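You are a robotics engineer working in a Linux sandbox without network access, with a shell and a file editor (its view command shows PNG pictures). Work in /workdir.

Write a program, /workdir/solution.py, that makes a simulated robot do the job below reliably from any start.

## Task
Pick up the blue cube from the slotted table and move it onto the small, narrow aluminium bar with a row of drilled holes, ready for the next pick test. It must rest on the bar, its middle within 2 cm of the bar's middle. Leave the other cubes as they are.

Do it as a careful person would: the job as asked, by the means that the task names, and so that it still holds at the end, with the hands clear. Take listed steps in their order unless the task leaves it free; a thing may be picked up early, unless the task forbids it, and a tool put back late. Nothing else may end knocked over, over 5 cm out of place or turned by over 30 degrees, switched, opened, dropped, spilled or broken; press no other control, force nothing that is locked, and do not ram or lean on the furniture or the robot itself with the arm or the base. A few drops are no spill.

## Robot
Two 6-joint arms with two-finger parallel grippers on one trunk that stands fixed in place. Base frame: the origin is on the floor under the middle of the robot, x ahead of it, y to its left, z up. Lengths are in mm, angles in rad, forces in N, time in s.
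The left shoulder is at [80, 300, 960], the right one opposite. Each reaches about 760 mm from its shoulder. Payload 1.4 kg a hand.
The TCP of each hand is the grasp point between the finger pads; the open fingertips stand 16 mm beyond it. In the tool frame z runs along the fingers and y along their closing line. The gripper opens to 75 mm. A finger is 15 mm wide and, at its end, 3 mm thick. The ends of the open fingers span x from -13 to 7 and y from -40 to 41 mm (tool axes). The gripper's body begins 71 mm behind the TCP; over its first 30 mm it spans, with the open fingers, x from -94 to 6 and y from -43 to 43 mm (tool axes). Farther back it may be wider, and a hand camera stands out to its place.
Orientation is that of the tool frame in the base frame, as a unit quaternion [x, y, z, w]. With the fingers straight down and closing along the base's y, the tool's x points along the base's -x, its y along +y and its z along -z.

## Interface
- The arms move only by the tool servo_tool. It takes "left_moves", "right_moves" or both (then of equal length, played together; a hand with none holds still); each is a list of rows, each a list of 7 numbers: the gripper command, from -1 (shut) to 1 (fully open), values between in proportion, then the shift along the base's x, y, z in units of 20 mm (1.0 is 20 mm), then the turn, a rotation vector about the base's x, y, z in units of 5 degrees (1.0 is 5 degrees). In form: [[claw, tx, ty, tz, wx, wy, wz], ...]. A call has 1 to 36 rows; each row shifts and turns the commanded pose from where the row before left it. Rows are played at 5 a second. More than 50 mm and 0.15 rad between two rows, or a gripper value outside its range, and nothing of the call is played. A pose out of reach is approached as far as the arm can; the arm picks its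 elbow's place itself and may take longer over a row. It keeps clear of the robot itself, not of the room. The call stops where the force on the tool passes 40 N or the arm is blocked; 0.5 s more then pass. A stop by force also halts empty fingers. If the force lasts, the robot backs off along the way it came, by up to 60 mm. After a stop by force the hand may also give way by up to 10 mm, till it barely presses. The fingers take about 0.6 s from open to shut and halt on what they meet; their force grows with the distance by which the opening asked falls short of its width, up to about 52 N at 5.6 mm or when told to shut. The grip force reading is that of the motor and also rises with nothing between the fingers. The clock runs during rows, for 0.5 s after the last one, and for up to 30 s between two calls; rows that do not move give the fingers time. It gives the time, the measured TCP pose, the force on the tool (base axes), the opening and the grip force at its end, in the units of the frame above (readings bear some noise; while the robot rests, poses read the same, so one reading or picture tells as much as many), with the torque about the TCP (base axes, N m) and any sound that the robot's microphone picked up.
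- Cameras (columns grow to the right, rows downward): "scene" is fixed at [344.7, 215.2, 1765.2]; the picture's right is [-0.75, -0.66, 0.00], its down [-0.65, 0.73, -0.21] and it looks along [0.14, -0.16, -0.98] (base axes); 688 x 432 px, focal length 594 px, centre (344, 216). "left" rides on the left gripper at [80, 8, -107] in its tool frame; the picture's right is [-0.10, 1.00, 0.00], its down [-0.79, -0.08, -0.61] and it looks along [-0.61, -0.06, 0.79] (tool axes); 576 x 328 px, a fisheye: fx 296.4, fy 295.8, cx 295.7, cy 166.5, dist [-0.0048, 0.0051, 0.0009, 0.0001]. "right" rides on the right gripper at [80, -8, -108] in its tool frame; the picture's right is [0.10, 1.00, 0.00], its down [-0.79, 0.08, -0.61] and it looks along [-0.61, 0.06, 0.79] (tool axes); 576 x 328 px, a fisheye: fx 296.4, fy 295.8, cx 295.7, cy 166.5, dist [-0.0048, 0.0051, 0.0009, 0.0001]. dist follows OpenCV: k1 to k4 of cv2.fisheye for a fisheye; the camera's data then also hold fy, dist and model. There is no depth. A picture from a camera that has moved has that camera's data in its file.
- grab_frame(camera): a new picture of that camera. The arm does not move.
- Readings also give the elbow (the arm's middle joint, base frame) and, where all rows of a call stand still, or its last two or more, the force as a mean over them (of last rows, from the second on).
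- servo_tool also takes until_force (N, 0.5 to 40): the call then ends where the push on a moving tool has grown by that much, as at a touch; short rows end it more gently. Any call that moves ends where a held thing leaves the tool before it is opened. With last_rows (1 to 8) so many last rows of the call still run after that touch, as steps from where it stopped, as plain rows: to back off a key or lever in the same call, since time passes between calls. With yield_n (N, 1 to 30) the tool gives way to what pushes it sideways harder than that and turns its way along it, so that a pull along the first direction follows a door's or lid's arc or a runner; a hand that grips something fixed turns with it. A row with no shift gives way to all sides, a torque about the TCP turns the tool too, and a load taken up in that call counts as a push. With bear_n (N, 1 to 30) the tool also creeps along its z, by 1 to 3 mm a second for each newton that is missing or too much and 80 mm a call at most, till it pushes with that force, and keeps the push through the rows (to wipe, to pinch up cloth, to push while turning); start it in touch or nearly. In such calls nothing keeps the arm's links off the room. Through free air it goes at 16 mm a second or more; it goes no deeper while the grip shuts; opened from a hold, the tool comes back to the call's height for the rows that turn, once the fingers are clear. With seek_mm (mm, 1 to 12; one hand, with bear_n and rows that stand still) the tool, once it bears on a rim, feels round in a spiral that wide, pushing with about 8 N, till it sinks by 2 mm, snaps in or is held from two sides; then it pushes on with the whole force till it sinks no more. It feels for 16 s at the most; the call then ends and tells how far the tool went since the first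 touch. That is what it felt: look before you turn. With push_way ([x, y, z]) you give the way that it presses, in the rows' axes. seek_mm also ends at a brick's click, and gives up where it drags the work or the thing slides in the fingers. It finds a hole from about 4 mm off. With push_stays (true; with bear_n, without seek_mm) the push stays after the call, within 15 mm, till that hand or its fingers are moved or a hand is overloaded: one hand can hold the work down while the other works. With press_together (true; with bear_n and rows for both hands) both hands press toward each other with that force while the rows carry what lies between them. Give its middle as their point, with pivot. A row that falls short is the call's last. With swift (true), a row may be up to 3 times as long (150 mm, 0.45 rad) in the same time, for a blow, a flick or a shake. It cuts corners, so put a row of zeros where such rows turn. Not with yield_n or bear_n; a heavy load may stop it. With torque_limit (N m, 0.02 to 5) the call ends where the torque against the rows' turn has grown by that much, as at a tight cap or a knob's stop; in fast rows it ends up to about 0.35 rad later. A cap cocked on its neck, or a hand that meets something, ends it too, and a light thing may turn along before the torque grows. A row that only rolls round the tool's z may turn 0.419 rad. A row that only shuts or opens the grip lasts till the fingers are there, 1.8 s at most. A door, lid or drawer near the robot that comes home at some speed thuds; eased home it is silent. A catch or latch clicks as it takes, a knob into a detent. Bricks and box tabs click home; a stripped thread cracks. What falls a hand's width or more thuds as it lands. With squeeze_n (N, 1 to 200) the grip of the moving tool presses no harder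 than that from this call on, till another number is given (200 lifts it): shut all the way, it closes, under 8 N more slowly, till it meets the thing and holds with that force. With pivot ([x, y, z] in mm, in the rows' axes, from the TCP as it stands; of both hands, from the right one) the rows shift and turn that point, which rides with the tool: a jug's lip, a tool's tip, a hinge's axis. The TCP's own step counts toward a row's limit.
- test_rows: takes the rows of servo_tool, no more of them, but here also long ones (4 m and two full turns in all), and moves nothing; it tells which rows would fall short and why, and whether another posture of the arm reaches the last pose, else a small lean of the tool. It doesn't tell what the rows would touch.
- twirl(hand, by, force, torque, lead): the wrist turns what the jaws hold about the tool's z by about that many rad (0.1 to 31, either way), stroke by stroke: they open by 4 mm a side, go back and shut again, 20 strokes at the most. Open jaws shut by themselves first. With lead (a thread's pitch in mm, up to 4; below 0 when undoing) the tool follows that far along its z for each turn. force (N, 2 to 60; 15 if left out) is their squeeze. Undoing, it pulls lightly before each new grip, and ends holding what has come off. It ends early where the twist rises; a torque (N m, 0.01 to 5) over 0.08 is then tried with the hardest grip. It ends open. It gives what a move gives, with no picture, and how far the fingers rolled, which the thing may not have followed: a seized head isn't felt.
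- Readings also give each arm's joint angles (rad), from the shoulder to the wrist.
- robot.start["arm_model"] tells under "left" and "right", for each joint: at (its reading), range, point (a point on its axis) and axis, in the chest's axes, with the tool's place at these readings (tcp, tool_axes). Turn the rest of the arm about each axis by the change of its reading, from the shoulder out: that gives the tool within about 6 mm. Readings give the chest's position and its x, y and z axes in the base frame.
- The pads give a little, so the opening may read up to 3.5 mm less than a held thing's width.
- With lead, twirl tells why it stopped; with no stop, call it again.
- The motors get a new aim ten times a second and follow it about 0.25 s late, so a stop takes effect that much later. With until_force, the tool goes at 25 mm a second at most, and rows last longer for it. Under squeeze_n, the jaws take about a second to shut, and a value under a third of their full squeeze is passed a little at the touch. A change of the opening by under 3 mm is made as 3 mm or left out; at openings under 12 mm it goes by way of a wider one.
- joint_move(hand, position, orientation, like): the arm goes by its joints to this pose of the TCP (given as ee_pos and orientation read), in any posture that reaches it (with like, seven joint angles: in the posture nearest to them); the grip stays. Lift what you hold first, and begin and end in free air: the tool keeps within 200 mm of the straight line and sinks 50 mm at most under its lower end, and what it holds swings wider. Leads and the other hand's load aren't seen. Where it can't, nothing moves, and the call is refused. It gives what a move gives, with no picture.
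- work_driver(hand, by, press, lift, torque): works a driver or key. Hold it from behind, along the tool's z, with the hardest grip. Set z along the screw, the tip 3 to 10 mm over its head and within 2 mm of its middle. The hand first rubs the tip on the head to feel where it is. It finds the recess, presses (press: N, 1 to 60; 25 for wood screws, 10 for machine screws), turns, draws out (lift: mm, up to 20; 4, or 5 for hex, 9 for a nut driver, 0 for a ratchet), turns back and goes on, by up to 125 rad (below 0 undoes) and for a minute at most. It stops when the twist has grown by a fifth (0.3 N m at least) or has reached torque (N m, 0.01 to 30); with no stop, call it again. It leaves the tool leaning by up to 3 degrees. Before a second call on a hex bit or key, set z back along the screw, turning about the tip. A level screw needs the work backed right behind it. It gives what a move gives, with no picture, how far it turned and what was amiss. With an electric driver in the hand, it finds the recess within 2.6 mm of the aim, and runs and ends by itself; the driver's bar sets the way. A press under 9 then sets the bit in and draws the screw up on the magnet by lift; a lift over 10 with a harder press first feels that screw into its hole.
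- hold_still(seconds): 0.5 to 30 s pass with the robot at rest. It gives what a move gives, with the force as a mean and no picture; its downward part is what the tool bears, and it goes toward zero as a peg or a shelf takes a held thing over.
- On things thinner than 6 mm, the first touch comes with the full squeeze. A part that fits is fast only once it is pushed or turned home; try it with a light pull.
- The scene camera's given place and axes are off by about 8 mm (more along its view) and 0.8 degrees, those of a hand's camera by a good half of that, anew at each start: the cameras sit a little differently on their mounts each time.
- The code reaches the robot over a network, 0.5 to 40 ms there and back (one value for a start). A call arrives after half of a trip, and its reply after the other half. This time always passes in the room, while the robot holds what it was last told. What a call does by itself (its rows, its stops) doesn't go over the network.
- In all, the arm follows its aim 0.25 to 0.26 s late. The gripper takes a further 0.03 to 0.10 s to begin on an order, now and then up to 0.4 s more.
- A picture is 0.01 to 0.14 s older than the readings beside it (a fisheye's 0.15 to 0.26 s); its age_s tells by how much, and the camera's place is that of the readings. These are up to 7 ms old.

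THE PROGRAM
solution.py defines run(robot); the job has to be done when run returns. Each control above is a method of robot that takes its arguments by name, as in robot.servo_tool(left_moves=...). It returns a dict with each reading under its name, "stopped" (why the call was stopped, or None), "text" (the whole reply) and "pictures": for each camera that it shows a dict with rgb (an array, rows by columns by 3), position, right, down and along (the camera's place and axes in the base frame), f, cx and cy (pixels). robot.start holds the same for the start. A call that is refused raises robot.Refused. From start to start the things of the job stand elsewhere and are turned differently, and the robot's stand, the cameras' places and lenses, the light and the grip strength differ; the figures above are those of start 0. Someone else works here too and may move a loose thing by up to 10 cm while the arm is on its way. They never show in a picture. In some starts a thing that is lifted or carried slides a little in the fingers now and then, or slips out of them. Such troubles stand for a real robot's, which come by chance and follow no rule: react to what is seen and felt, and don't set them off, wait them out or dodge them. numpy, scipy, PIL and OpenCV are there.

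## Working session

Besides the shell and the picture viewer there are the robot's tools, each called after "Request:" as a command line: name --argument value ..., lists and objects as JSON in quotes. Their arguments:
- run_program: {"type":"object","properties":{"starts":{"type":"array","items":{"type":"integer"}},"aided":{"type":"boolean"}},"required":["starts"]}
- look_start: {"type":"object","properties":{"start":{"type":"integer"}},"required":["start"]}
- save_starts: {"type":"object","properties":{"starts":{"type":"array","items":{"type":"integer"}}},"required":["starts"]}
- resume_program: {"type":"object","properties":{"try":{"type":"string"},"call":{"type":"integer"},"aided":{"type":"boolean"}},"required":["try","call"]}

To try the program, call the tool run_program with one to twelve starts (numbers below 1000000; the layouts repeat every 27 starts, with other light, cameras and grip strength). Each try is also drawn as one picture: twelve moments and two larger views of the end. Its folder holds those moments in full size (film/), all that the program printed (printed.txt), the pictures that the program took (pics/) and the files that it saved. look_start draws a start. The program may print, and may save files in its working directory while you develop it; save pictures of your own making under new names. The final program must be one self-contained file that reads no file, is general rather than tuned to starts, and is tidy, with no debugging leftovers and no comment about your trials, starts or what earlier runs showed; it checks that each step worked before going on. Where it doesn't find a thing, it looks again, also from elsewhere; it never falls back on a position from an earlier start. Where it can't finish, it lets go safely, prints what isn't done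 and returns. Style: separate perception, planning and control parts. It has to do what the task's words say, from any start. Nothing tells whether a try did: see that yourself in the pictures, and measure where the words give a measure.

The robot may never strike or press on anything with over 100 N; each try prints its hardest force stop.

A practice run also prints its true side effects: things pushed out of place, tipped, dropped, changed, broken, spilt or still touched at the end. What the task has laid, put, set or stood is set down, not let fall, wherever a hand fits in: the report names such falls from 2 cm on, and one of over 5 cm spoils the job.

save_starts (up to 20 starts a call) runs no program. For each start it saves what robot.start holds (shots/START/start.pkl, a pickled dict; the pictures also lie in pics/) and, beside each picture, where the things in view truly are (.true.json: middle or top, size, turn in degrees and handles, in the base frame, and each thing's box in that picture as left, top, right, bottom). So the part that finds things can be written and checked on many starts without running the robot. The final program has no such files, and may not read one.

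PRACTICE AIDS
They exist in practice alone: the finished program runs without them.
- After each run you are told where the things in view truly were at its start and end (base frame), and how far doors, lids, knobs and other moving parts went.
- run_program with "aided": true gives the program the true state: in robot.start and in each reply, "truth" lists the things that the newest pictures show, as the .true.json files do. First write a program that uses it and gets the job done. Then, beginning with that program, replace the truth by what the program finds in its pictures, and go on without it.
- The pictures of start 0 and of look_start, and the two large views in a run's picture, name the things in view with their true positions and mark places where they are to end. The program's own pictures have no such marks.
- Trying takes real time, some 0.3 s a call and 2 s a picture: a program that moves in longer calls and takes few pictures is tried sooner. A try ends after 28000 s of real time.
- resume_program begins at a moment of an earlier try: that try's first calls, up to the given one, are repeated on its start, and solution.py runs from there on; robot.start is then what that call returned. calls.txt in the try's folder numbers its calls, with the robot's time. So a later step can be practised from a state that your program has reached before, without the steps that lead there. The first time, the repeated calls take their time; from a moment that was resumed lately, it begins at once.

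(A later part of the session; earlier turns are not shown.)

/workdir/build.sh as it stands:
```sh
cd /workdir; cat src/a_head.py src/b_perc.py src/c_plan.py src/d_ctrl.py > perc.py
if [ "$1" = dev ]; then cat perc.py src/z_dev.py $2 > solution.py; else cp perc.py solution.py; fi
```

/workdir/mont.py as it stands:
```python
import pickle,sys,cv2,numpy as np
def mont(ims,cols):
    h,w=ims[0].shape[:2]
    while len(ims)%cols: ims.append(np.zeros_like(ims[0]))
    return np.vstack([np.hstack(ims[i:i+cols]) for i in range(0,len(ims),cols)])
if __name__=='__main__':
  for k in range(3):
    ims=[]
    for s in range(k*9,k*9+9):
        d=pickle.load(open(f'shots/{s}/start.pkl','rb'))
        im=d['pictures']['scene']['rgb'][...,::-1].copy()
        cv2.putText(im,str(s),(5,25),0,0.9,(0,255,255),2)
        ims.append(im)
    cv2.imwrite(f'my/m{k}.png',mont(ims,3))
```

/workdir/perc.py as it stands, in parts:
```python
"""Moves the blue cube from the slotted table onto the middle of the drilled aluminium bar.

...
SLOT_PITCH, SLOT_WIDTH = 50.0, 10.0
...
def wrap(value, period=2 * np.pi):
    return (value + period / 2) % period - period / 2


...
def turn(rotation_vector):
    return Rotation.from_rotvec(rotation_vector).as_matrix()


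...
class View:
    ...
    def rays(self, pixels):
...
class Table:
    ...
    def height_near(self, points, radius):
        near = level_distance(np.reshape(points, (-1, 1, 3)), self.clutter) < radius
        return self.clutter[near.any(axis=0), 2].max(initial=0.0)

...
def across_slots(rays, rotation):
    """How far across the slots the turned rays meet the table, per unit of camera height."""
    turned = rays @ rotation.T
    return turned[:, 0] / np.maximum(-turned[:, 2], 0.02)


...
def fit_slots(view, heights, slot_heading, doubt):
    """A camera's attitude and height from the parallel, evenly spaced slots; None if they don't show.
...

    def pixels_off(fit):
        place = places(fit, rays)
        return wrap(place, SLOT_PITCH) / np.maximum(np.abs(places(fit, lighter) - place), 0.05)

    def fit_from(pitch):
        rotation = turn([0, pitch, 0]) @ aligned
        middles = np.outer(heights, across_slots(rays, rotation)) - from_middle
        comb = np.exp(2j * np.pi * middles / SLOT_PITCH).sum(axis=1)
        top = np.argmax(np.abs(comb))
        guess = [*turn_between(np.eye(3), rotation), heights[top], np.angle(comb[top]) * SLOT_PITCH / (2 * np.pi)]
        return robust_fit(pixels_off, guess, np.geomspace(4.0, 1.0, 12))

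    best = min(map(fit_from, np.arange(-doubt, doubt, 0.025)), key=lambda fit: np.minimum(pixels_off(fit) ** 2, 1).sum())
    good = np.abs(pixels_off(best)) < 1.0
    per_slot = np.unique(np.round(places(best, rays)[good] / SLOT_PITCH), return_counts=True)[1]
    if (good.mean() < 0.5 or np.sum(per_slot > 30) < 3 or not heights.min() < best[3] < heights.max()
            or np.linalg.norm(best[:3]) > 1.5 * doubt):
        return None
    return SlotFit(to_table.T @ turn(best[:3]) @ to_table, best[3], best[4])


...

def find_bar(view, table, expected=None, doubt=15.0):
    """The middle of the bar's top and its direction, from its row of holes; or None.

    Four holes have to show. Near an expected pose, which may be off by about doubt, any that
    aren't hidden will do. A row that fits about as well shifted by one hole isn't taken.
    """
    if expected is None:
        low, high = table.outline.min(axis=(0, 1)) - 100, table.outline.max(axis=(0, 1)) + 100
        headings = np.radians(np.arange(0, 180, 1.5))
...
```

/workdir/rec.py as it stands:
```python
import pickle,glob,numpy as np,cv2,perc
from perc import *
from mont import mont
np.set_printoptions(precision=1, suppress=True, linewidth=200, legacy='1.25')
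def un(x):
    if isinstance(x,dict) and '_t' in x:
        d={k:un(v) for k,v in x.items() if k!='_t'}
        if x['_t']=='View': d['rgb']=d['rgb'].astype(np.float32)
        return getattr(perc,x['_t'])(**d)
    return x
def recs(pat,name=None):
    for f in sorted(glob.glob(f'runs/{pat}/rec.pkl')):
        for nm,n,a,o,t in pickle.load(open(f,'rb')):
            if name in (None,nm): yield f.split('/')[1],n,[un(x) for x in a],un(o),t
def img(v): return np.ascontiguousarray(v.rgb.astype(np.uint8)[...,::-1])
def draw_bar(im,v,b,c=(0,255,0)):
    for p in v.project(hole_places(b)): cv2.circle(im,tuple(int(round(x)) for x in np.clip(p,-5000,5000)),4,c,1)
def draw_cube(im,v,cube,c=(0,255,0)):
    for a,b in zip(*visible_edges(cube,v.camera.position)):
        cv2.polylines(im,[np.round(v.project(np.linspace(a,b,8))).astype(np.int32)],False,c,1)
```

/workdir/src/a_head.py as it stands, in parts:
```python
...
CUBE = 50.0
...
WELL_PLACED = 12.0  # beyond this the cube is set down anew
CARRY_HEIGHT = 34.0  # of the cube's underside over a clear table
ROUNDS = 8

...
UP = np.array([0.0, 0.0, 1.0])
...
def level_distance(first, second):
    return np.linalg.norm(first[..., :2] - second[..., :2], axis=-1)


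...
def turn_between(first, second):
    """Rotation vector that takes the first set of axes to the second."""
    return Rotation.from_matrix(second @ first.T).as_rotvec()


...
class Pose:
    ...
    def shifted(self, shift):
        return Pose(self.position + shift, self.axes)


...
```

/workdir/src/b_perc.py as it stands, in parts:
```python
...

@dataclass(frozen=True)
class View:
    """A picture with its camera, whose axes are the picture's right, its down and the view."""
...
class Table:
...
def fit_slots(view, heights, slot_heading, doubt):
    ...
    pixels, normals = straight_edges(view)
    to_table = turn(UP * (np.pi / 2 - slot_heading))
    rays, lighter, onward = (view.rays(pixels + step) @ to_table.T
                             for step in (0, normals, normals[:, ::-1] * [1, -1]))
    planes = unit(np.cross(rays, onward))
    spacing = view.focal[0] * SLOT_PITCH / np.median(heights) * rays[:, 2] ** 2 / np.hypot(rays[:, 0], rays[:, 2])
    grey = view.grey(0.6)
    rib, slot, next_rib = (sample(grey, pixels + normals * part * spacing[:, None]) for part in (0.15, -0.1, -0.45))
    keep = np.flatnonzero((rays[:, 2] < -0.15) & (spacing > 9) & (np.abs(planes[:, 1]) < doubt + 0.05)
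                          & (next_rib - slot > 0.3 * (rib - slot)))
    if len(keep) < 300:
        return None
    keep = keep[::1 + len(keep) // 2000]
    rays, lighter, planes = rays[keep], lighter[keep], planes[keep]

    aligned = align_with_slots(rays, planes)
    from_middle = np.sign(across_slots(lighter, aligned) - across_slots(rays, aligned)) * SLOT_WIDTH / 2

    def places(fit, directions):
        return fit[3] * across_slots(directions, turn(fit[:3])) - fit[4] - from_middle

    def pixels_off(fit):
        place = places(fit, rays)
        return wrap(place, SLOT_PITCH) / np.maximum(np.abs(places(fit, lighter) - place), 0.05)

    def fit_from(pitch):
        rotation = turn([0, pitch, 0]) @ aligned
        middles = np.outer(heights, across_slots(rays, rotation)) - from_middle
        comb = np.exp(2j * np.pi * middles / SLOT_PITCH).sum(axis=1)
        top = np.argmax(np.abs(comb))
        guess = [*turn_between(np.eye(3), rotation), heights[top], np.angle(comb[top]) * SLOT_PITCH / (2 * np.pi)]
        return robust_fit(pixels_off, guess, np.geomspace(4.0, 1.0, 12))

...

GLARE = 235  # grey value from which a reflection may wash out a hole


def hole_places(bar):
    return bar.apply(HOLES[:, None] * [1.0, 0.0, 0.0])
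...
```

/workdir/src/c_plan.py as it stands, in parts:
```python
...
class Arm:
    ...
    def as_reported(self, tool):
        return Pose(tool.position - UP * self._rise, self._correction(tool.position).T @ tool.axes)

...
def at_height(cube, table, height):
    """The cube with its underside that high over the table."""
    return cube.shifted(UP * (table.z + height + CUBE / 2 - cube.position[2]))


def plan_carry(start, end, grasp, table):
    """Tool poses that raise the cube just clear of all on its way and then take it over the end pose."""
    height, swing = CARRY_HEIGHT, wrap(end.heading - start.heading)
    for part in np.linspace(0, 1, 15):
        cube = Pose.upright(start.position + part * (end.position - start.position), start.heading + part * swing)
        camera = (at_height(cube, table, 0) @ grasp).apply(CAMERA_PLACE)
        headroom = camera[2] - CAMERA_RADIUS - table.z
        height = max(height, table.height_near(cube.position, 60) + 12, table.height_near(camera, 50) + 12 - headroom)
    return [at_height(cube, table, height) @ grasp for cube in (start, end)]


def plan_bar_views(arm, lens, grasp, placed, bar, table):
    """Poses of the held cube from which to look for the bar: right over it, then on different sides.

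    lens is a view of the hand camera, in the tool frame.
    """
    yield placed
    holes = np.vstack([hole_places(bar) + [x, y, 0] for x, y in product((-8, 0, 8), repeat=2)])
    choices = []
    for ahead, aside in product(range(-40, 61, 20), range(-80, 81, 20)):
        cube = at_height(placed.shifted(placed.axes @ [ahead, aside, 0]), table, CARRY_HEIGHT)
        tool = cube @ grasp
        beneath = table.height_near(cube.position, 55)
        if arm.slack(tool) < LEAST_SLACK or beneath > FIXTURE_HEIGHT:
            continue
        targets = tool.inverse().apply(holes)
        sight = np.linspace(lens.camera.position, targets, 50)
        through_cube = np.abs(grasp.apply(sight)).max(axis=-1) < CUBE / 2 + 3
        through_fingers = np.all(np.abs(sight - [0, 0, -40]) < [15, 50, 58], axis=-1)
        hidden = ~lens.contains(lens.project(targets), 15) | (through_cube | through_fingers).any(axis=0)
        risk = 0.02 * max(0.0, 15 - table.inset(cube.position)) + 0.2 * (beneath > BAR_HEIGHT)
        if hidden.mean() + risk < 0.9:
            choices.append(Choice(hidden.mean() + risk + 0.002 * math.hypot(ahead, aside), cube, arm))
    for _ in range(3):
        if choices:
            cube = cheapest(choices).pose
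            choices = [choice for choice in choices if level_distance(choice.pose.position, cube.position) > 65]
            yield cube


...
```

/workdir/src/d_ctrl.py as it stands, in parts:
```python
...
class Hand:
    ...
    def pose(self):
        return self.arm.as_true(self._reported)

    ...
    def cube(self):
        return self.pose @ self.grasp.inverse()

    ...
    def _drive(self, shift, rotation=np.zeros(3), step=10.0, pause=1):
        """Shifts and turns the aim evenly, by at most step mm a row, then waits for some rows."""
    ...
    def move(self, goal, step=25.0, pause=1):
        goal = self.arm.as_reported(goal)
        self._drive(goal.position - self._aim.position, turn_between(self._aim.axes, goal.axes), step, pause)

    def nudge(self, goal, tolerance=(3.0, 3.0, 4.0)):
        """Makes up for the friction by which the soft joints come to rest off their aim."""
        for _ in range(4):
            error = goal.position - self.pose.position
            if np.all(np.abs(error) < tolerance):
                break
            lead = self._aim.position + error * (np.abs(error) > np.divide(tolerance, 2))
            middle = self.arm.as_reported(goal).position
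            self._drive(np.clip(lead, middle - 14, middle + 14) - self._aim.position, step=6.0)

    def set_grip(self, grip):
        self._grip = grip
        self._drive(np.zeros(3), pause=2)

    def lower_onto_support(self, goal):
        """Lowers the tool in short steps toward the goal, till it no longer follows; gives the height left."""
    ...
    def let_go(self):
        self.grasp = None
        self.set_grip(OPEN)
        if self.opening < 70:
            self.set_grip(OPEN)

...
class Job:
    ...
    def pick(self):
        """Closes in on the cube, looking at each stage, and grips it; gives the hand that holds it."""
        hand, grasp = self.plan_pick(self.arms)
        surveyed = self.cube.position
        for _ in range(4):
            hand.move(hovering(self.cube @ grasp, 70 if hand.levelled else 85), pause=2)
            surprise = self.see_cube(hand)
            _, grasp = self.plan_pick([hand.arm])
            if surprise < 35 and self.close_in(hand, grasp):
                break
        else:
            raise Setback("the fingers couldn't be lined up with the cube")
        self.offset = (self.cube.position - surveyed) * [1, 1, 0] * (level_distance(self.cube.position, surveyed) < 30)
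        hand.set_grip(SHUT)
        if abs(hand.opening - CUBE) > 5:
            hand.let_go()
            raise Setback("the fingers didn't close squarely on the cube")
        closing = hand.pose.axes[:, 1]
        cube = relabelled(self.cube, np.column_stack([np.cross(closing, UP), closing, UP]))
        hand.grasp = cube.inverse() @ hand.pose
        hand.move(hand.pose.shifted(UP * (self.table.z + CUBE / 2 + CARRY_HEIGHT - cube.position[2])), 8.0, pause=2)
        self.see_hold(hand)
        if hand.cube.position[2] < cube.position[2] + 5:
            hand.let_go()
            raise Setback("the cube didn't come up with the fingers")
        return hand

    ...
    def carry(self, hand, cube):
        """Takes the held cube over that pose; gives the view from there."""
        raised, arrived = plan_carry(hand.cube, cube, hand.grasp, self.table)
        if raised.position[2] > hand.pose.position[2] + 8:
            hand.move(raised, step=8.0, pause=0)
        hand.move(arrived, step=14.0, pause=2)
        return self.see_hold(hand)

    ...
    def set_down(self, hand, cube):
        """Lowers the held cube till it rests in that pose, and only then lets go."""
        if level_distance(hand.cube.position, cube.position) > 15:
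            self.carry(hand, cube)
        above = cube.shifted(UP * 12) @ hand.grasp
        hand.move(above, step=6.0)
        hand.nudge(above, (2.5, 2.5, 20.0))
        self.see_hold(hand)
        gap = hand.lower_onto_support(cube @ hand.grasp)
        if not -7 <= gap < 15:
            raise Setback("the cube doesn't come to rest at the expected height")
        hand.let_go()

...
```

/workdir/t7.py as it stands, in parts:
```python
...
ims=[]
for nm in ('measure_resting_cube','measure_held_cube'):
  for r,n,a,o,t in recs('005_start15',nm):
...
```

View /workdir/my/fp.png

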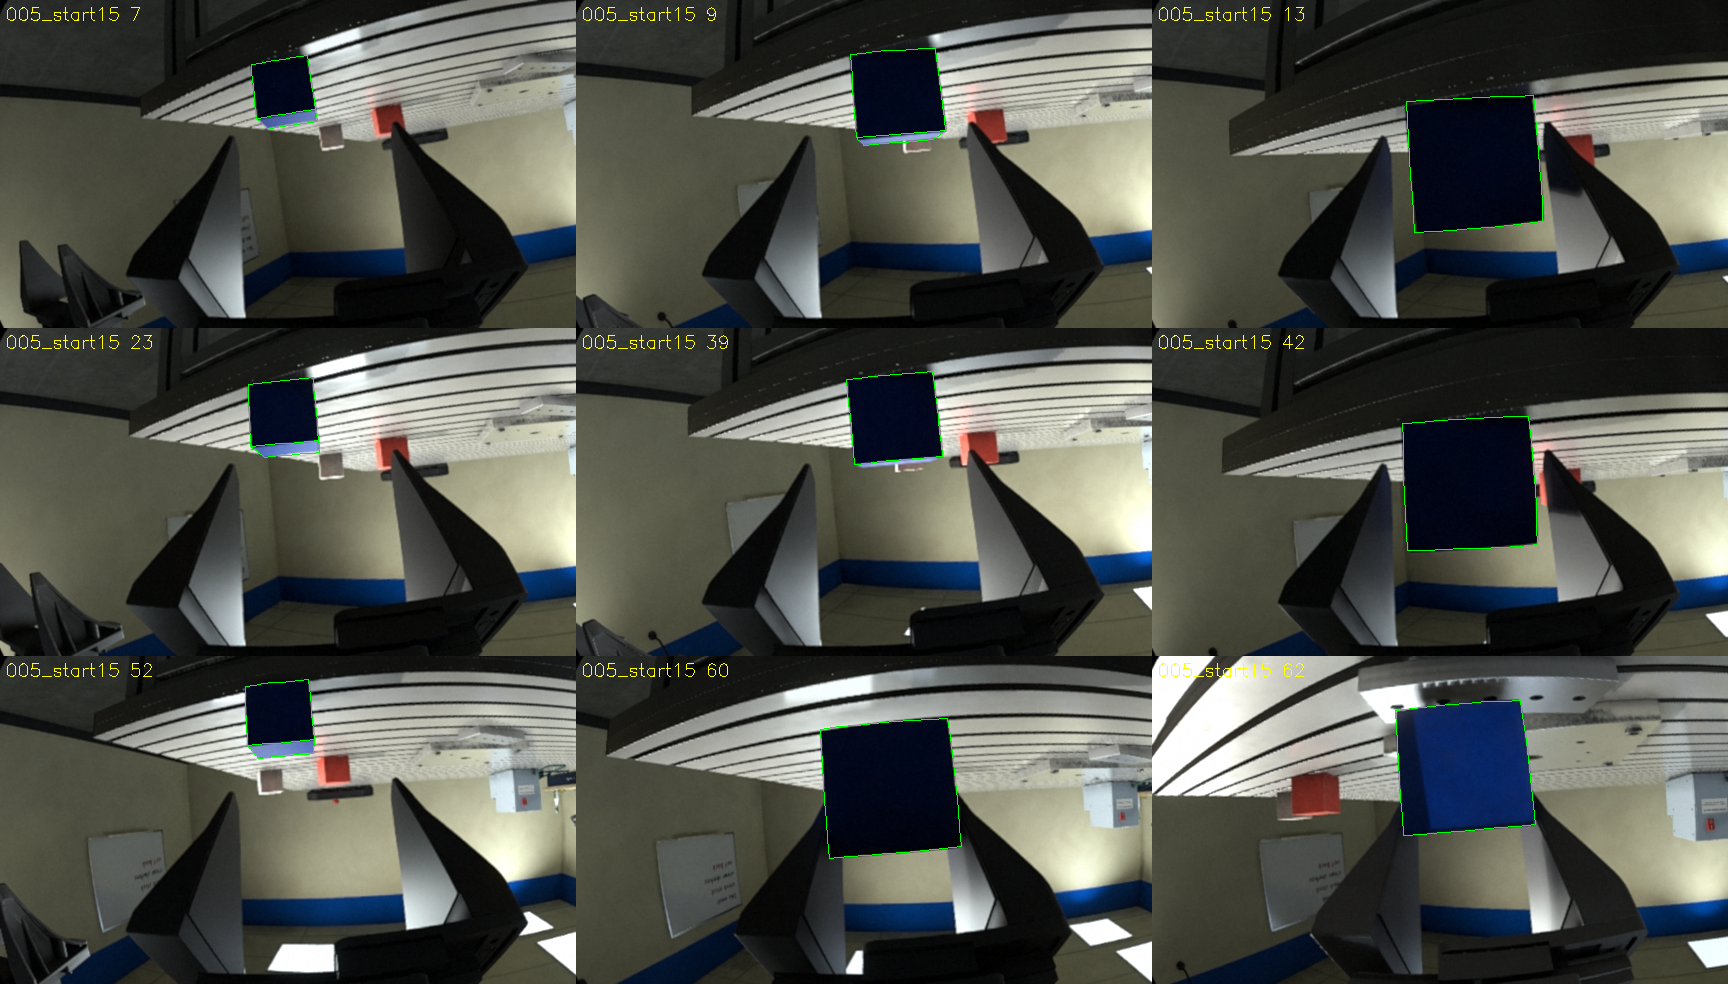

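```bash
cd /workdir; cat > t10.py <<'E'
from rec import *
import sys,inspect
src=inspect.getsource(perc.fit_slots).replace("    per_slot =","    global INFO; INFO=(np.std(np.arctan(across_slots(rays[good], turn(best[:3])))), good.sum(), good.mean())\n    per_slot =")
exec(src,perc.__dict__)
out=[]
for d in sorted(glob.glob('runs/00[45]_*')):
  d=d[5:]; tb=next(recs(d,'find_bar'))[2][1]
  for nm in ('measure_resting_cube','measure_held_cube'):
    for r,n,a,o,t in recs(d,nm):
        v=a[0]; T=t.get('blue cube')
        if not T or not o or (d.startswith('004') and n>70): continue
        h=v.camera.position[2]-tb.z; perc.INFO=(0,0,0)
        s=perc.fit_slots(v,np.geomspace(max(h-25,10),h+25,50),tb.slot_heading,0.08)
        if s is None: out.append((*perc.INFO,99,h,r,n)); continue
        z=s.height+(s.correction@(o.position-v.camera.position))[2]+850-T['centre'][2]
        out.append((*perc.INFO,z,h,r,n))
out.sort()
for o in out[:42]+[x for x in out[42:] if abs(x[3])>2.5]: print('std %.3f n %d frac %.2f err %.1f h %.0f %s %s'%o)
print(len(out))
E
python t10.py
```

```text
std 0.064 n 1614 frac 0.82 err 1.4 h 44 005_start15 31
std 0.065 n 1310 frac 0.97 err 9.3 h 100 005_start15 52
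std 0.074 n 1112 frac 0.87 err 1.9 h 50 005_start15 46
std 0.076 n 1378 frac 0.99 err 1.8 h 61 005_start15 60
std 0.076 n 1055 frac 0.92 err 0.1 h 63 005_start15 54
std 0.079 n 1069 frac 0.86 err 3.1 h 87 005_start15 39
std 0.082 n 1177 frac 0.86 err 16.7 h 113 005_start15 37
std 0.083 n 1231 frac 0.87 err 19.4 h 129 005_start15 7
std 0.085 n 1033 frac 0.83 err 8.1 h 74 005_start15 25
std 0.085 n 1180 frac 0.82 err 24.1 h 108 005_start15 23
std 0.086 n 962 frac 0.82 err 13.3 h 92 005_start15 9
std 0.100 n 1379 frac 0.90 err 0.3 h 155 004_start4 46
std 0.102 n 648 frac 0.68 err 99.0 h 29 005_start15 57
std 0.120 n 1624 frac 1.00 err -1.4 h 125 005_start16 7
std 0.121 n 847 frac 0.80 err 1.9 h 39 005_start23 12
std 0.126 n 1474 frac 0.74 err 7.6 h 50 005_start15 17
std 0.126 n 1444 frac 0.80 err 6.1 h 45 005_start15 42
std 0.127 n 1881 frac 0.94 err -1.1 h 119 005_start21 7
std 0.127 n 929 frac 0.84 err -0.5 h 68 005_start21 9
std 0.135 n 1074 frac 0.99 err -0.7 h 131 004_start5 49
std 0.136 n 1011 frac 0.92 err 0.7 h 48 005_start21 18
std 0.138 n 985 frac 0.84 err 9.4 h 39 005_start15 28
std 0.139 n 1932 frac 0.99 err -1.7 h 122 005_start23 7
std 0.149 n 1771 frac 0.98 err -1.6 h 173 004_start5 7
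std 0.154 n 1234 frac 0.88 err 0.9 h 65 005_start23 15
std 0.154 n 1543 frac 0.94 err -1.4 h 139 005_start6 7
std 0.155 n 1522 frac 0.95 err -3.0 h 178 004_start3 7
std 0.159 n 1158 frac 0.79 err -0.1 h 29 005_start21 13
std 0.160 n 1410 frac 0.92 err -0.6 h 103 004_start3 23
std 0.162 n 1686 frac 0.92 err -0.3 h 83 005_start16 9
std 0.166 n 1475 frac 0.91 err -0.5 h 110 004_start3 21
std 0.166 n 1388 frac 0.93 err -0.6 h 75 005_start23 9
std 0.175 n 1289 frac 0.83 err -0.9 h 113 005_start8 22
std 0.177 n 1233 frac 0.85 err 99.0 h 55 005_start15 13
std 0.177 n 1571 frac 0.90 err -1.0 h 112 004_start3 19
std 0.178 n 1554 frac 0.97 err -0.5 h 91 004_start5 16
std 0.180 n 1251 frac 0.85 err -0.8 h 109 005_start8 24
std 0.181 n 1654 frac 0.93 err -0.9 h 116 004_start5 9
std 0.185 n 1480 frac 0.87 err 0.9 h 73 005_start16 24
std 0.186 n 1749 frac 0.96 err -1.1 h 155 004_start0 7
std 0.187 n 1485 frac 0.99 err -0.7 h 90 004_start2 30
std 0.187 n 1270 frac 0.92 err -0.2 h 68 004_start5 13
std 0.199 n 1629 frac 0.91 err 2.5 h 102 004_start0 26
std 0.224 n 1312 frac 0.85 err -2.6 h 157 005_start19 7
189
```

```bash
cd /workdir; cat > t11.py <<'E'
from rec import *
import sys,inspect
src=inspect.getsource(perc.fit_slots).replace("    per_slot =","    global INFO; INFO=dict(locals())\n    per_slot =")
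exec(src,perc.__dict__)
ims=[]
d='005_start15'; tb=next(recs(d,'find_bar'))[2][1]
for r,n,a,o,t in recs(d,'measure_resting_cube'):
    if n not in (7,23,52): continue
    v=a[0]; h=v.camera.position[2]-tb.z
    s=perc.fit_slots(v,np.geomspace(h-40,h+25,50),tb.slot_heading,0.08); I=perc.INFO
    im=cv2.resize(img(v),None,fx=3,fy=3,interpolation=cv2.INTER_CUBIC)
    for p,g in list(zip(I['pixels'][I['keep']],I['good']))[::2]: cv2.circle(im,(int(p[0]*3+1),int(p[1]*3+1)),1,(0,255,0) if g else (0,0,255),-1)
    ims.append(im[:400])
    for p in np.arange(-.08,.08,.025):
        f=I['fit_from'](p); print(n,'%.3f'%p,np.degrees(f[:3]),f[3:], '%.0f'%np.minimum(I['pixels_off'](f)**2,1).sum())
cv2.imwrite('my/fp.png',np.vstack(ims))
E
python t11.py
```

```text
7 -0.080 [-0.  -0.1 -0.1] [128.5   6.6] 404
7 -0.055 [-0.  -0.1 -0.1] [128.5   6.6] 404
7 -0.030 [-0.  -0.1 -0.1] [128.5   6.6] 404
7 -0.005 [-0.  -0.1 -0.1] [128.5   6.6] 404
7 0.020 [-0.  -0.1 -0.1] [128.5 -43.4] 404
7 0.045 [-0.  -0.1 -0.1] [128.5   6.6] 404
7 0.070 [-0.  -0.1 -0.1] [128.5   6.6] 404
23 -0.080 [ 0.4 -1.6  1.2] [91.8  3.7] 367
23 -0.055 [ 0.4 -1.6  1.2] [91.8 53.7] 367
23 -0.030 [ 0.3 -0.9  0.8] [98.5 11.7] 483
23 -0.005 [-0.2  0.5 -0.6] [112.7 -22. ] 577
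23 0.020 [-0.2  0.5 -0.6] [112.7 -22. ] 577
23 0.045 [-0.2  0.5 -0.6] [112.7 -22. ] 577
23 0.070 [-0.2  0.5 -0.6] [112.7 -21.9] 578
52 -0.080 [ 0.3  0.7 -0.1] [115.5 105.8] 304
52 -0.055 [ 0.3  0.7 -0.1] [115.5  55.8] 304
52 -0.030 [ 0.3  0.7 -0.1] [115.5  55.8] 304
52 -0.005 [ 0.3  0.7 -0.1] [115.5   5.8] 304
52 0.020 [ 0.3  0.7 -0.1] [115.5   5.8] 304
52 0.045 [ 0.3  0.7 -0.1] [115.5   5.8] 304
52 0.070 [ 0.3  0.7 -0.1] [115.5   5.8] 304
```

View /workdir/my/fp.png

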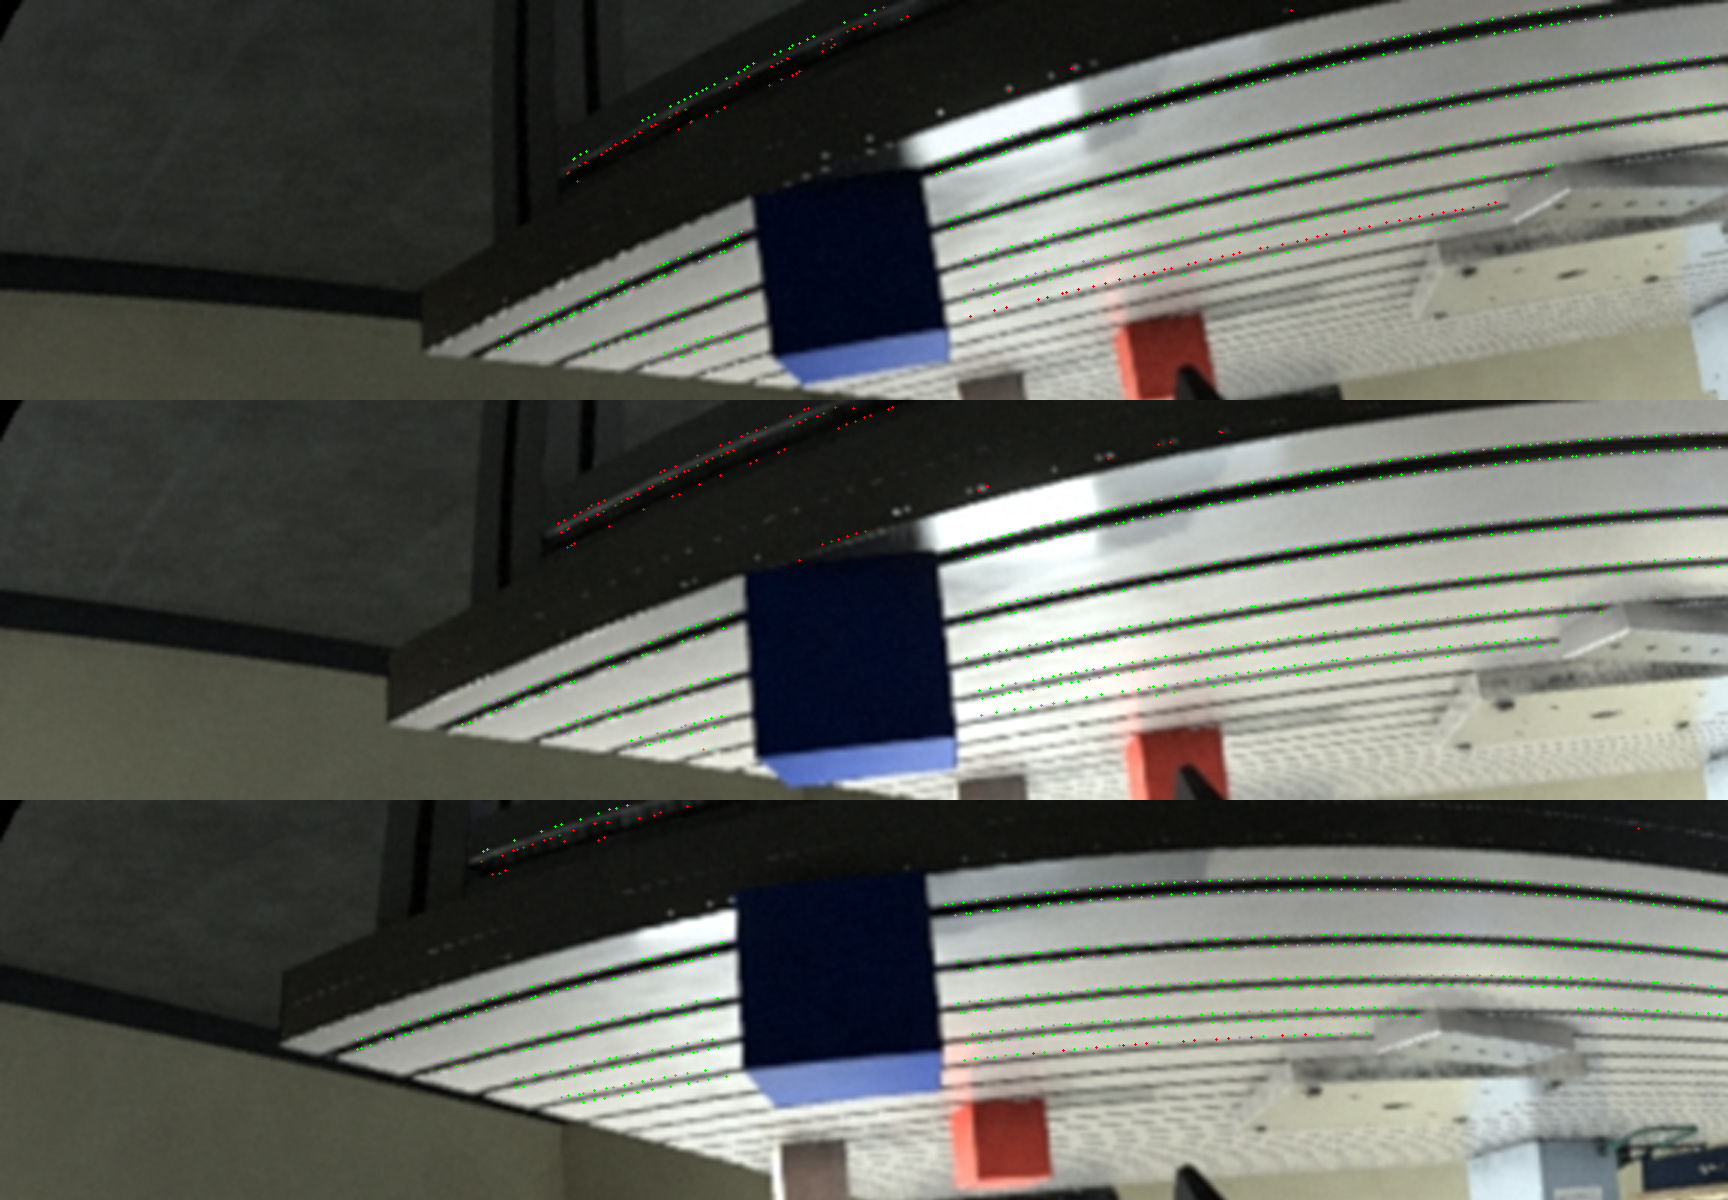

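```bash
cd /workdir; python - <<'E'
p='src/b_perc.py'; s=open(p).read()
s=s.replace('''    keep = keep[::1 + len(keep) // 2000]
''','''    keep = keep[rib[keep] > 0.45 * np.median(rib[keep])][::1 + len(keep) // 2000]
''')
s=s.replace("(rays[:, 2] < -0.15) & (spacing > 9)","(rays[:, 2] < -0.12) & (spacing > 7)")
old=s[s.index("    from_middle = np.sign("):s.index("    def fit_from(pitch):")]
new='''    side = np.sign(across_slots(lighter, aligned) - across_slots(rays, aligned))

    def places(fit, directions):
        return fit[3] * across_slots(directions, turn(fit[:3])) - fit[4]

    def pixels_off(fit):
        place = places(fit, rays)
        pixel_size = np.maximum(np.abs(places(fit, lighter) - place), 0.05)
        blurred_half_width = ((SLOT_WIDTH / 2 / pixel_size) ** 4 + EDGE_BLUR ** 4) ** 0.25
        return wrap(place, SLOT_PITCH) / pixel_size - side * blurred_half_width

'''
s=s.replace(old,new).replace("across_slots(rays, rotation)) - from_middle","across_slots(rays, rotation)) - side * SLOT_WIDTH / 2")
s=s.replace('''GLARE = 235  # grey value from which a reflection may wash out a hole


''','')
s=s.replace('''@dataclass(frozen=True)
class View:''','''EDGE_BLUR = 1.5  # pixels
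GLARE = 225      # grey value from which a reflection may wash out a hole


@dataclass(frozen=True)
class View:''')
open(p,'w').write(s)
E
sh build.sh dev; sed -i 's/max(h-25,10),h+25/max(h-35,10),h+25/; s/out\[:42\]/out[:22]/; s/out\[42:\]/out[22:]/' t10.py; python t10.py;  python t2.py 2>&1 | tail -4 | cut -c1-200
```

```text
std 0.025 n 1156 frac 1.00 err 99.0 h 29 005_start15 57
std 0.038 n 1371 frac 1.00 err 1.8 h 39 005_start15 28
std 0.038 n 1347 frac 1.00 err 2.0 h 55 005_start15 13
std 0.043 n 1520 frac 1.00 err 2.2 h 45 005_start15 42
std 0.046 n 789 frac 1.00 err 1.2 h 50 005_start15 17
std 0.049 n 839 frac 1.00 err 1.7 h 44 005_start15 31
std 0.050 n 1215 frac 1.00 err 0.8 h 63 005_start15 54
std 0.055 n 1137 frac 1.00 err -0.6 h 87 005_start15 39
std 0.061 n 1196 frac 1.00 err 0.6 h 74 005_start15 25
std 0.062 n 1542 frac 1.00 err 0.6 h 100 005_start15 52
std 0.066 n 1259 frac 1.00 err 0.6 h 92 005_start15 9
std 0.068 n 1413 frac 1.00 err 1.5 h 113 005_start15 37
std 0.069 n 1440 frac 1.00 err 0.8 h 129 005_start15 7
std 0.074 n 1464 frac 1.00 err 1.3 h 108 005_start15 23
std 0.078 n 1174 frac 1.00 err 1.2 h 50 005_start15 46
std 0.082 n 1500 frac 1.00 err 0.9 h 61 005_start15 60
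std 0.109 n 1537 frac 1.00 err 1.2 h 155 004_start4 46
std 0.124 n 863 frac 0.84 err 0.9 h 39 005_start23 12
std 0.129 n 1802 frac 1.00 err -1.1 h 125 005_start16 7
std 0.138 n 1041 frac 0.95 err 0.8 h 48 005_start21 18
std 0.141 n 961 frac 0.86 err -0.3 h 68 005_start21 9
std 0.144 n 1257 frac 1.00 err -0.5 h 131 004_start5 49
std 0.166 n 1676 frac 0.98 err -2.6 h 178 004_start3 7
std 0.213 n 1814 frac 0.92 err 2.6 h 102 004_start0 26
std 0.225 n 1366 frac 0.88 err -2.6 h 157 005_start19 7
189
mean [19.5 -4.   0.   0.2 -0.3  0.4  0.  -0.1  0.1  0.1  0.1  0.4]
std [11.5  8.9  0.5  5.1  5.7  1.1  1.9  0.8  0.6  0.   0.1  0. ]
max [39.  18.3  1.1 10.1 11.5  2.6  4.8  2.6  1.4  0.2  0.2  0.5]
[ 1.2 -0.4 -1.2] [4.  3.2 5.3]
```

```bash
cd /workdir; python - <<'E'
p='src/a_head.py'; s=open(p).read()
s=s.replace("CARRY_HEIGHT = 34.0  # of the cube's underside over a clear table\n","CARRY_HEIGHT = 44.0  # of the cube's underside over a clear table\nSAG = 22.0           # the most by which the soft joints let the tool hang under its aim\n")
open(p,'w').write(s)
p='src/c_plan.py'; s=open(p).read()
s=s.replace("height = max(height, table.height_near(cube.position, 60) + 12, table.height_near(camera, 50) + 12 - headroom)",
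"height = max(height, SAG + max(table.height_near(cube.position, 60), table.height_near(camera, 50) - headroom))")
open(p,'w').write(s)
p='src/d_ctrl.py'; s=open(p).read()
s=s.replace('''        if hand.cube.position[2] < cube.position[2] + 5:
            hand.let_go()
''','''        if hand.cube.position[2] < cube.position[2] + 5:
            hand.lower_onto_support(cube @ hand.grasp)
            hand.let_go()
''')
s=s.replace('''        hand.move(hand.pose.shifted(UP * (self.table.z + CUBE / 2 + CARRY_HEIGHT - cube.position[2])), 8.0, pause=2)
''','''        rise = at_height(cube, self.table, CARRY_HEIGHT).position[2] - cube.position[2]
        hand.move(hand.pose.shifted(UP * max(rise, SAG + 10)), step=8.0, pause=2)
''')
old=s[s.index("        if level_distance(hand.cube.position, cube.position) > 15:"):s.index("        gap = hand.lower_onto_support(cube @ hand.grasp)")]
new='''        for _ in range(3):
            self.carry(hand, cube)
            if np.linalg.norm(turn_between(hand.cube.axes, cube.axes)) < 0.1:
                break
        hand.nudge(cube @ hand.grasp, (3.0, 3.0, math.inf))
'''
s=s.replace(old,new)
old=s[s.index("    def nudge("):s.index("    def set_grip")]
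new='''    def nudge(self, goal, tolerance=(3.0, 3.0, 4.0)):
        """Makes up for the friction by which the soft joints come to rest off their aim."""
        middle = self.arm.as_reported(goal).position
        for _ in range(4):
            error = goal.position - self.pose.position
            if np.all(np.abs(error) < tolerance):
                break
            lead = np.clip(self._aim.position + error, middle - 14, middle + 14) - self._aim.position
            self._drive(lead * (2 * np.abs(error) > tolerance), step=6.0)

'''
s=s.replace(old,new)
s=s.replace("if raised.position[2] > hand.pose.position[2] + 8:","if raised.position[2] > hand.pose.position[2] + 15:")
open(p,'w').write(s)
E
sh build.sh dev; python t6.py | cut -c1-160
```

```text
0 left tilt 35 slack 52 cost 17 (0.0s) direct cost 6 slack 55 skew 0
1 right tilt 25 slack 83 cost 9 (0.1s) direct cost 3 slack 88 skew -0
2 left tilt 40 slack 40 cost 20 (0.0s) direct cost 2 slack 109 skew 0
3 right tilt 30 slack 97 cost 9 (0.0s) direct cost 4 slack 80 skew -0
4 left tilt 40 slack 38 cost 22 (0.0s) direct cost 3 slack 118 skew 0
5 right tilt 35 slack 93 cost 12 (0.0s) direct cost 4 slack 65 skew 0
6 left tilt 40 slack 46 cost 18 (0.0s) direct cost 3 slack 113 skew 0
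7 right tilt 30 slack 83 cost 13 (0.1s) direct cost 7 slack 58 skew -10
8 right tilt 30 slack 53 cost 12 (0.0s) direct cost 3 slack 81 skew 0
9 left tilt 40 slack 34 cost 22 (0.0s) direct cost 2 slack 129 skew 0
10 right tilt 30 slack 91 cost 12 (0.1s) direct cost 5 slack 57 skew -0
11 right tilt 35 slack 68 cost 10 (0.0s) direct cost 3 slack 108 skew 0
12 right tilt 44 slack 117 cost 27 (0.0s) direct cost 12 slack 39 skew -30
13 left tilt 40 slack 46 cost 18 (0.0s) direct cost 3 slack 121 skew 0
14 left tilt 35 slack 67 cost 12 (0.0s) direct cost 4 slack 93 skew 0
15 left tilt 54 slack 35 cost 45 (0.0s) direct cost 4 slack 64 skew -0
16 right tilt 48 slack 120 cost 32 (0.0s) direct cost 9 slack 35 skew 0
17 left tilt 44 slack 33 cost 28 (0.0s) direct cost 3 slack 84 skew -0
18 right tilt 35 slack 66 cost 14 (0.0s) direct cost 4 slack 80 skew 0
19 right tilt 30 slack 110 cost 7 (0.0s) direct cost 4 slack 81 skew 0
20 right tilt 51 slack 37 cost 81 (0.0s) relay [ 640. -120.  877.] -> [490.  30. 877.] left tilt 30 cost 10 (0.3s)
21 right tilt 54 slack 28 cost 151 (0.0s) relay [ 665. -101.  876.] -> [465.  -1. 876.] left tilt 30 cost 9 (0.3s)
22 left tilt 44 slack 46 cost 23 (0.0s) direct cost 2 slack 109 skew 0
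23 left tilt 51 slack 34 cost 46 (0.0s) direct cost 10 slack 47 skew 30
24 right tilt 30 slack 64 cost 20 (0.0s) direct cost 14 slack 29 skew -0
25 right tilt 40 slack 80 cost 20 (0.0s) direct cost 7 slack 46 skew 0
26 left tilt 35 slack 47 cost 15 (0.0s) direct cost 4 slack 91 skew 0
[(22.547798892610516, [29.85194925990351, 29.851949259903687, 29.8519492599036]), (22.52261656031893, [29.82390928860863, 29.823909288608718, 29.823909288608718
```

Request:
run_program --starts '[9,10,12,13,14,15,17,18,22,24,25,26]' --aided true

```text
start 9: the program ran to its end; ended at 48 s after 38 calls; force stops 0; side effects: none; picture: runs/006_start9/film.png
truly, at the start (base frame, mm): blue cube middle [511.0, -97.0, 875.0], turned -156.0 degrees; drilled aluminium bar middle [534.0, 153.0, 856.0], turned -7.0 degrees; red cube middle [752.0, -174.0, 875.0], turned 68.0 degrees; white cube middle [827.0, -323.0, 875.0], turned 65.0 degrees
truly, at the end (base frame, mm): blue cube middle [536.0, 152.0, 887.0], turned -98.0 degrees; drilled aluminium bar middle [534.0, 153.0, 856.0], turned -7.0 degrees
Done: the blue cube rests on the bar, 2 mm from its middle.

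start 10: the program ran to its end; ended at 46 s after 36 calls; force stops 0; side effects: none; picture: runs/006_start10/film.png
truly, at the start (base frame, mm): blue cube middle [469.0, -95.0, 875.0], turned 164.0 degrees; drilled aluminium bar middle [449.0, 55.0, 856.0], turned 134.0 degrees; red cube middle [702.0, -174.0, 875.0], turned 68.0 degrees; white cube middle [777.0, -323.0, 875.0], turned 65.0 degrees
truly, at the end (base frame, mm): blue cube middle [449.0, 55.0, 887.0], turned -136.0 degrees; drilled aluminium bar middle [449.0, 55.0, 856.0], turned 134.0 degrees
Done: the blue cube rests on the bar, 0 mm from its middle.

start 12: the program ran to its end; ended at 42 s after 33 calls; force stops 0; side effects: none; picture: runs/006_start12/film.png
truly, at the start (base frame, mm): blue cube middle [562.0, -112.0, 875.0], turned 109.0 degrees; drilled aluminium bar middle [582.0, 24.0, 856.0], turned -24.0 degrees; red cube middle [752.0, -174.0, 875.0], turned 68.0 degrees; white cube middle [827.0, -323.0, 875.0], turned 65.0 degrees
truly, at the end (base frame, mm): blue cube middle [583.0, 25.0, 887.0], turned 127.0 degrees; drilled aluminium bar middle [582.0, 24.0, 856.0], turned -24.0 degrees
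Done: the blue cube rests on the bar, 1 mm from its middle.

start 13: the program ran to its end; ended at 44 s after 33 calls; force stops 0; side effects: none; picture: runs/006_start13/film.png
truly, at the start (base frame, mm): blue cube middle [536.0, -66.0, 875.0], turned -117.0 degrees; drilled aluminium bar middle [504.0, 94.0, 856.0], turned -178.0 degrees; red cube middle [752.0, -124.0, 875.0], turned 68.0 degrees; white cube middle [827.0, -273.0, 875.0], turned 65.0 degrees
truly, at the end (base frame, mm): blue cube middle [505.0, 93.0, 887.0], turned -88.0 degrees; drilled aluminium bar middle [504.0, 94.0, 856.0], turned -178.0 degrees
Done: the blue cube rests on the bar, 0 mm from its middle.

start 14: the program ran to its end; ended at 47 s after 36 calls; force stops 0; side effects: none; picture: runs/006_start14/film.png
truly, at the start (base frame, mm): blue cube middle [415.0, -121.0, 875.0], turned -44.0 degrees; drilled aluminium bar middle [527.0, 131.0, 856.0], turned -161.0 degrees; red cube middle [702.0, -224.0, 875.0], turned 68.0 degrees; white cube middle [777.0, -373.0, 875.0], turned 65.0 degrees
truly, at the end (base frame, mm): blue cube middle [527.0, 128.0, 887.0], turned 19.0 degrees; drilled aluminium bar middle [527.0, 131.0, 856.0], turned -161.0 degrees
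Done: the blue cube rests on the bar, 3 mm from its middle.

start 15: the program ran to its end; ended at 50 s after 37 calls; force stops 0; side effects: none; picture: runs/006_start15/film.png
truly, at the start (base frame, mm): blue cube middle [480.0, -204.0, 875.0], turned -115.0 degrees; drilled aluminium bar middle [659.0, 89.0, 856.0], turned -113.0 degrees; red cube middle [802.0, -174.0, 875.0], turned 68.0 degrees
truly, at the end (base frame, mm): blue cube middle [661.0, 91.0, 887.0], turned -113.0 degrees; drilled aluminium bar middle [659.0, 89.0, 856.0], turned -113.0 degrees
Done: the blue cube rests on the bar, 3 mm from its middle.

start 17: the program ran to its end; ended at 49 s after 38 calls; force stops 0; side effects: none; picture: runs/006_start17/film.png
truly, at the start (base frame, mm): blue cube middle [536.0, -82.0, 875.0], turned 72.0 degrees; drilled aluminium bar middle [602.0, 138.0, 856.0], turned 165.0 degrees; red cube middle [752.0, -124.0, 875.0], turned 68.0 degrees; white cube middle [827.0, -273.0, 875.0], turned 65.0 degrees
truly, at the end (base frame, mm): blue cube middle [605.0, 137.0, 887.0], turned 74.0 degrees; drilled aluminium bar middle [602.0, 138.0, 856.0], turned 165.0 degrees
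Done: the blue cube rests on the bar, 3 mm from its middle.

start 18: the program ran to its end; ended at 48 s after 36 calls; force stops 0; side effects: none; picture: runs/006_start18/film.png
truly, at the start (base frame, mm): blue cube middle [584.0, -289.0, 875.0], turned 27.0 degrees; drilled aluminium bar middle [388.0, 84.0, 856.0], turned 80.0 degrees; red cube middle [702.0, -124.0, 875.0], turned 68.0 degrees; white cube middle [777.0, -273.0, 875.0], turned 65.0 degrees
truly, at the end (base frame, mm): blue cube middle [388.0, 85.0, 887.0], turned 80.0 degrees; drilled aluminium bar middle [388.0, 84.0, 856.0], turned 80.0 degrees
Done: the blue cube rests on the bar, 6 mm from its middle.

start 22: the program ran to its end; ended at 50 s after 41 calls; force stops 0; side effects: none; picture: runs/006_start22/film.png
truly, at the start (base frame, mm): blue cube middle [535.0, -81.0, 875.0], turned 66.0 degrees; drilled aluminium bar middle [570.0, 97.0, 856.0], turned 158.0 degrees; red cube middle [752.0, -224.0, 875.0], turned 68.0 degrees; white cube middle [827.0, -373.0, 875.0], turned 65.0 degrees
truly, at the end (base frame, mm): blue cube middle [578.0, 94.0, 887.0], turned 66.0 degrees; drilled aluminium bar middle [570.0, 97.0, 856.0], turned 158.0 degrees
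Done: the blue cube rests on the bar, 8 mm from its middle.

start 24: the program ran to its end; ended at 46 s after 37 calls; force stops 0; side effects: none; picture: runs/006_start24/film.png
truly, at the start (base frame, mm): blue cube middle [562.0, -122.0, 875.0], turned 122.0 degrees; drilled aluminium bar middle [484.0, 75.0, 856.0], turned 139.0 degrees; red cube middle [702.0, -124.0, 875.0], turned 68.0 degrees; white cube middle [777.0, -273.0, 875.0], turned 65.0 degrees
truly, at the end (base frame, mm): blue cube middle [485.0, 76.0, 887.0], turned 139.0 degrees; drilled aluminium bar middle [484.0, 75.0, 856.0], turned 139.0 degrees
Done: the blue cube rests on the bar, 2 mm from its middle.

start 25: the program ran to its end; ended at 46 s after 34 calls; force stops 0; side effects: none; picture: runs/006_start25/film.png
truly, at the start (base frame, mm): blue cube middle [435.0, -257.0, 875.0], turned -109.0 degrees; drilled aluminium bar middle [461.0, 134.0, 856.0], turned 64.0 degrees; red cube middle [702.0, -224.0, 875.0], turned 68.0 degrees
truly, at the end (base frame, mm): blue cube middle [460.0, 135.0, 887.0], turned -35.0 degrees; drilled aluminium bar middle [461.0, 134.0, 856.0], turned 64.0 degrees
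Done: the blue cube rests on the bar, 1 mm from its middle.

start 26: the program ran to its end; ended at 55 s after 41 calls; force stops 0; side effects: none; picture: runs/006_start26/film.png
truly, at the start (base frame, mm): blue cube middle [409.0, -151.0, 875.0], turned -134.0 degrees; drilled aluminium bar middle [531.0, 157.0, 856.0], turned -156.0 degrees; red cube middle [702.0, -174.0, 875.0], turned 68.0 degrees; white cube middle [777.0, -323.0, 875.0], turned 65.0 degrees
truly, at the end (base frame, mm): blue cube middle [532.0, 157.0, 887.0], turned -66.0 degrees; drilled aluminium bar middle [531.0, 157.0, 856.0], turned -156.0 degrees
Done: the blue cube rests on the bar, 1 mm from its middle.
```

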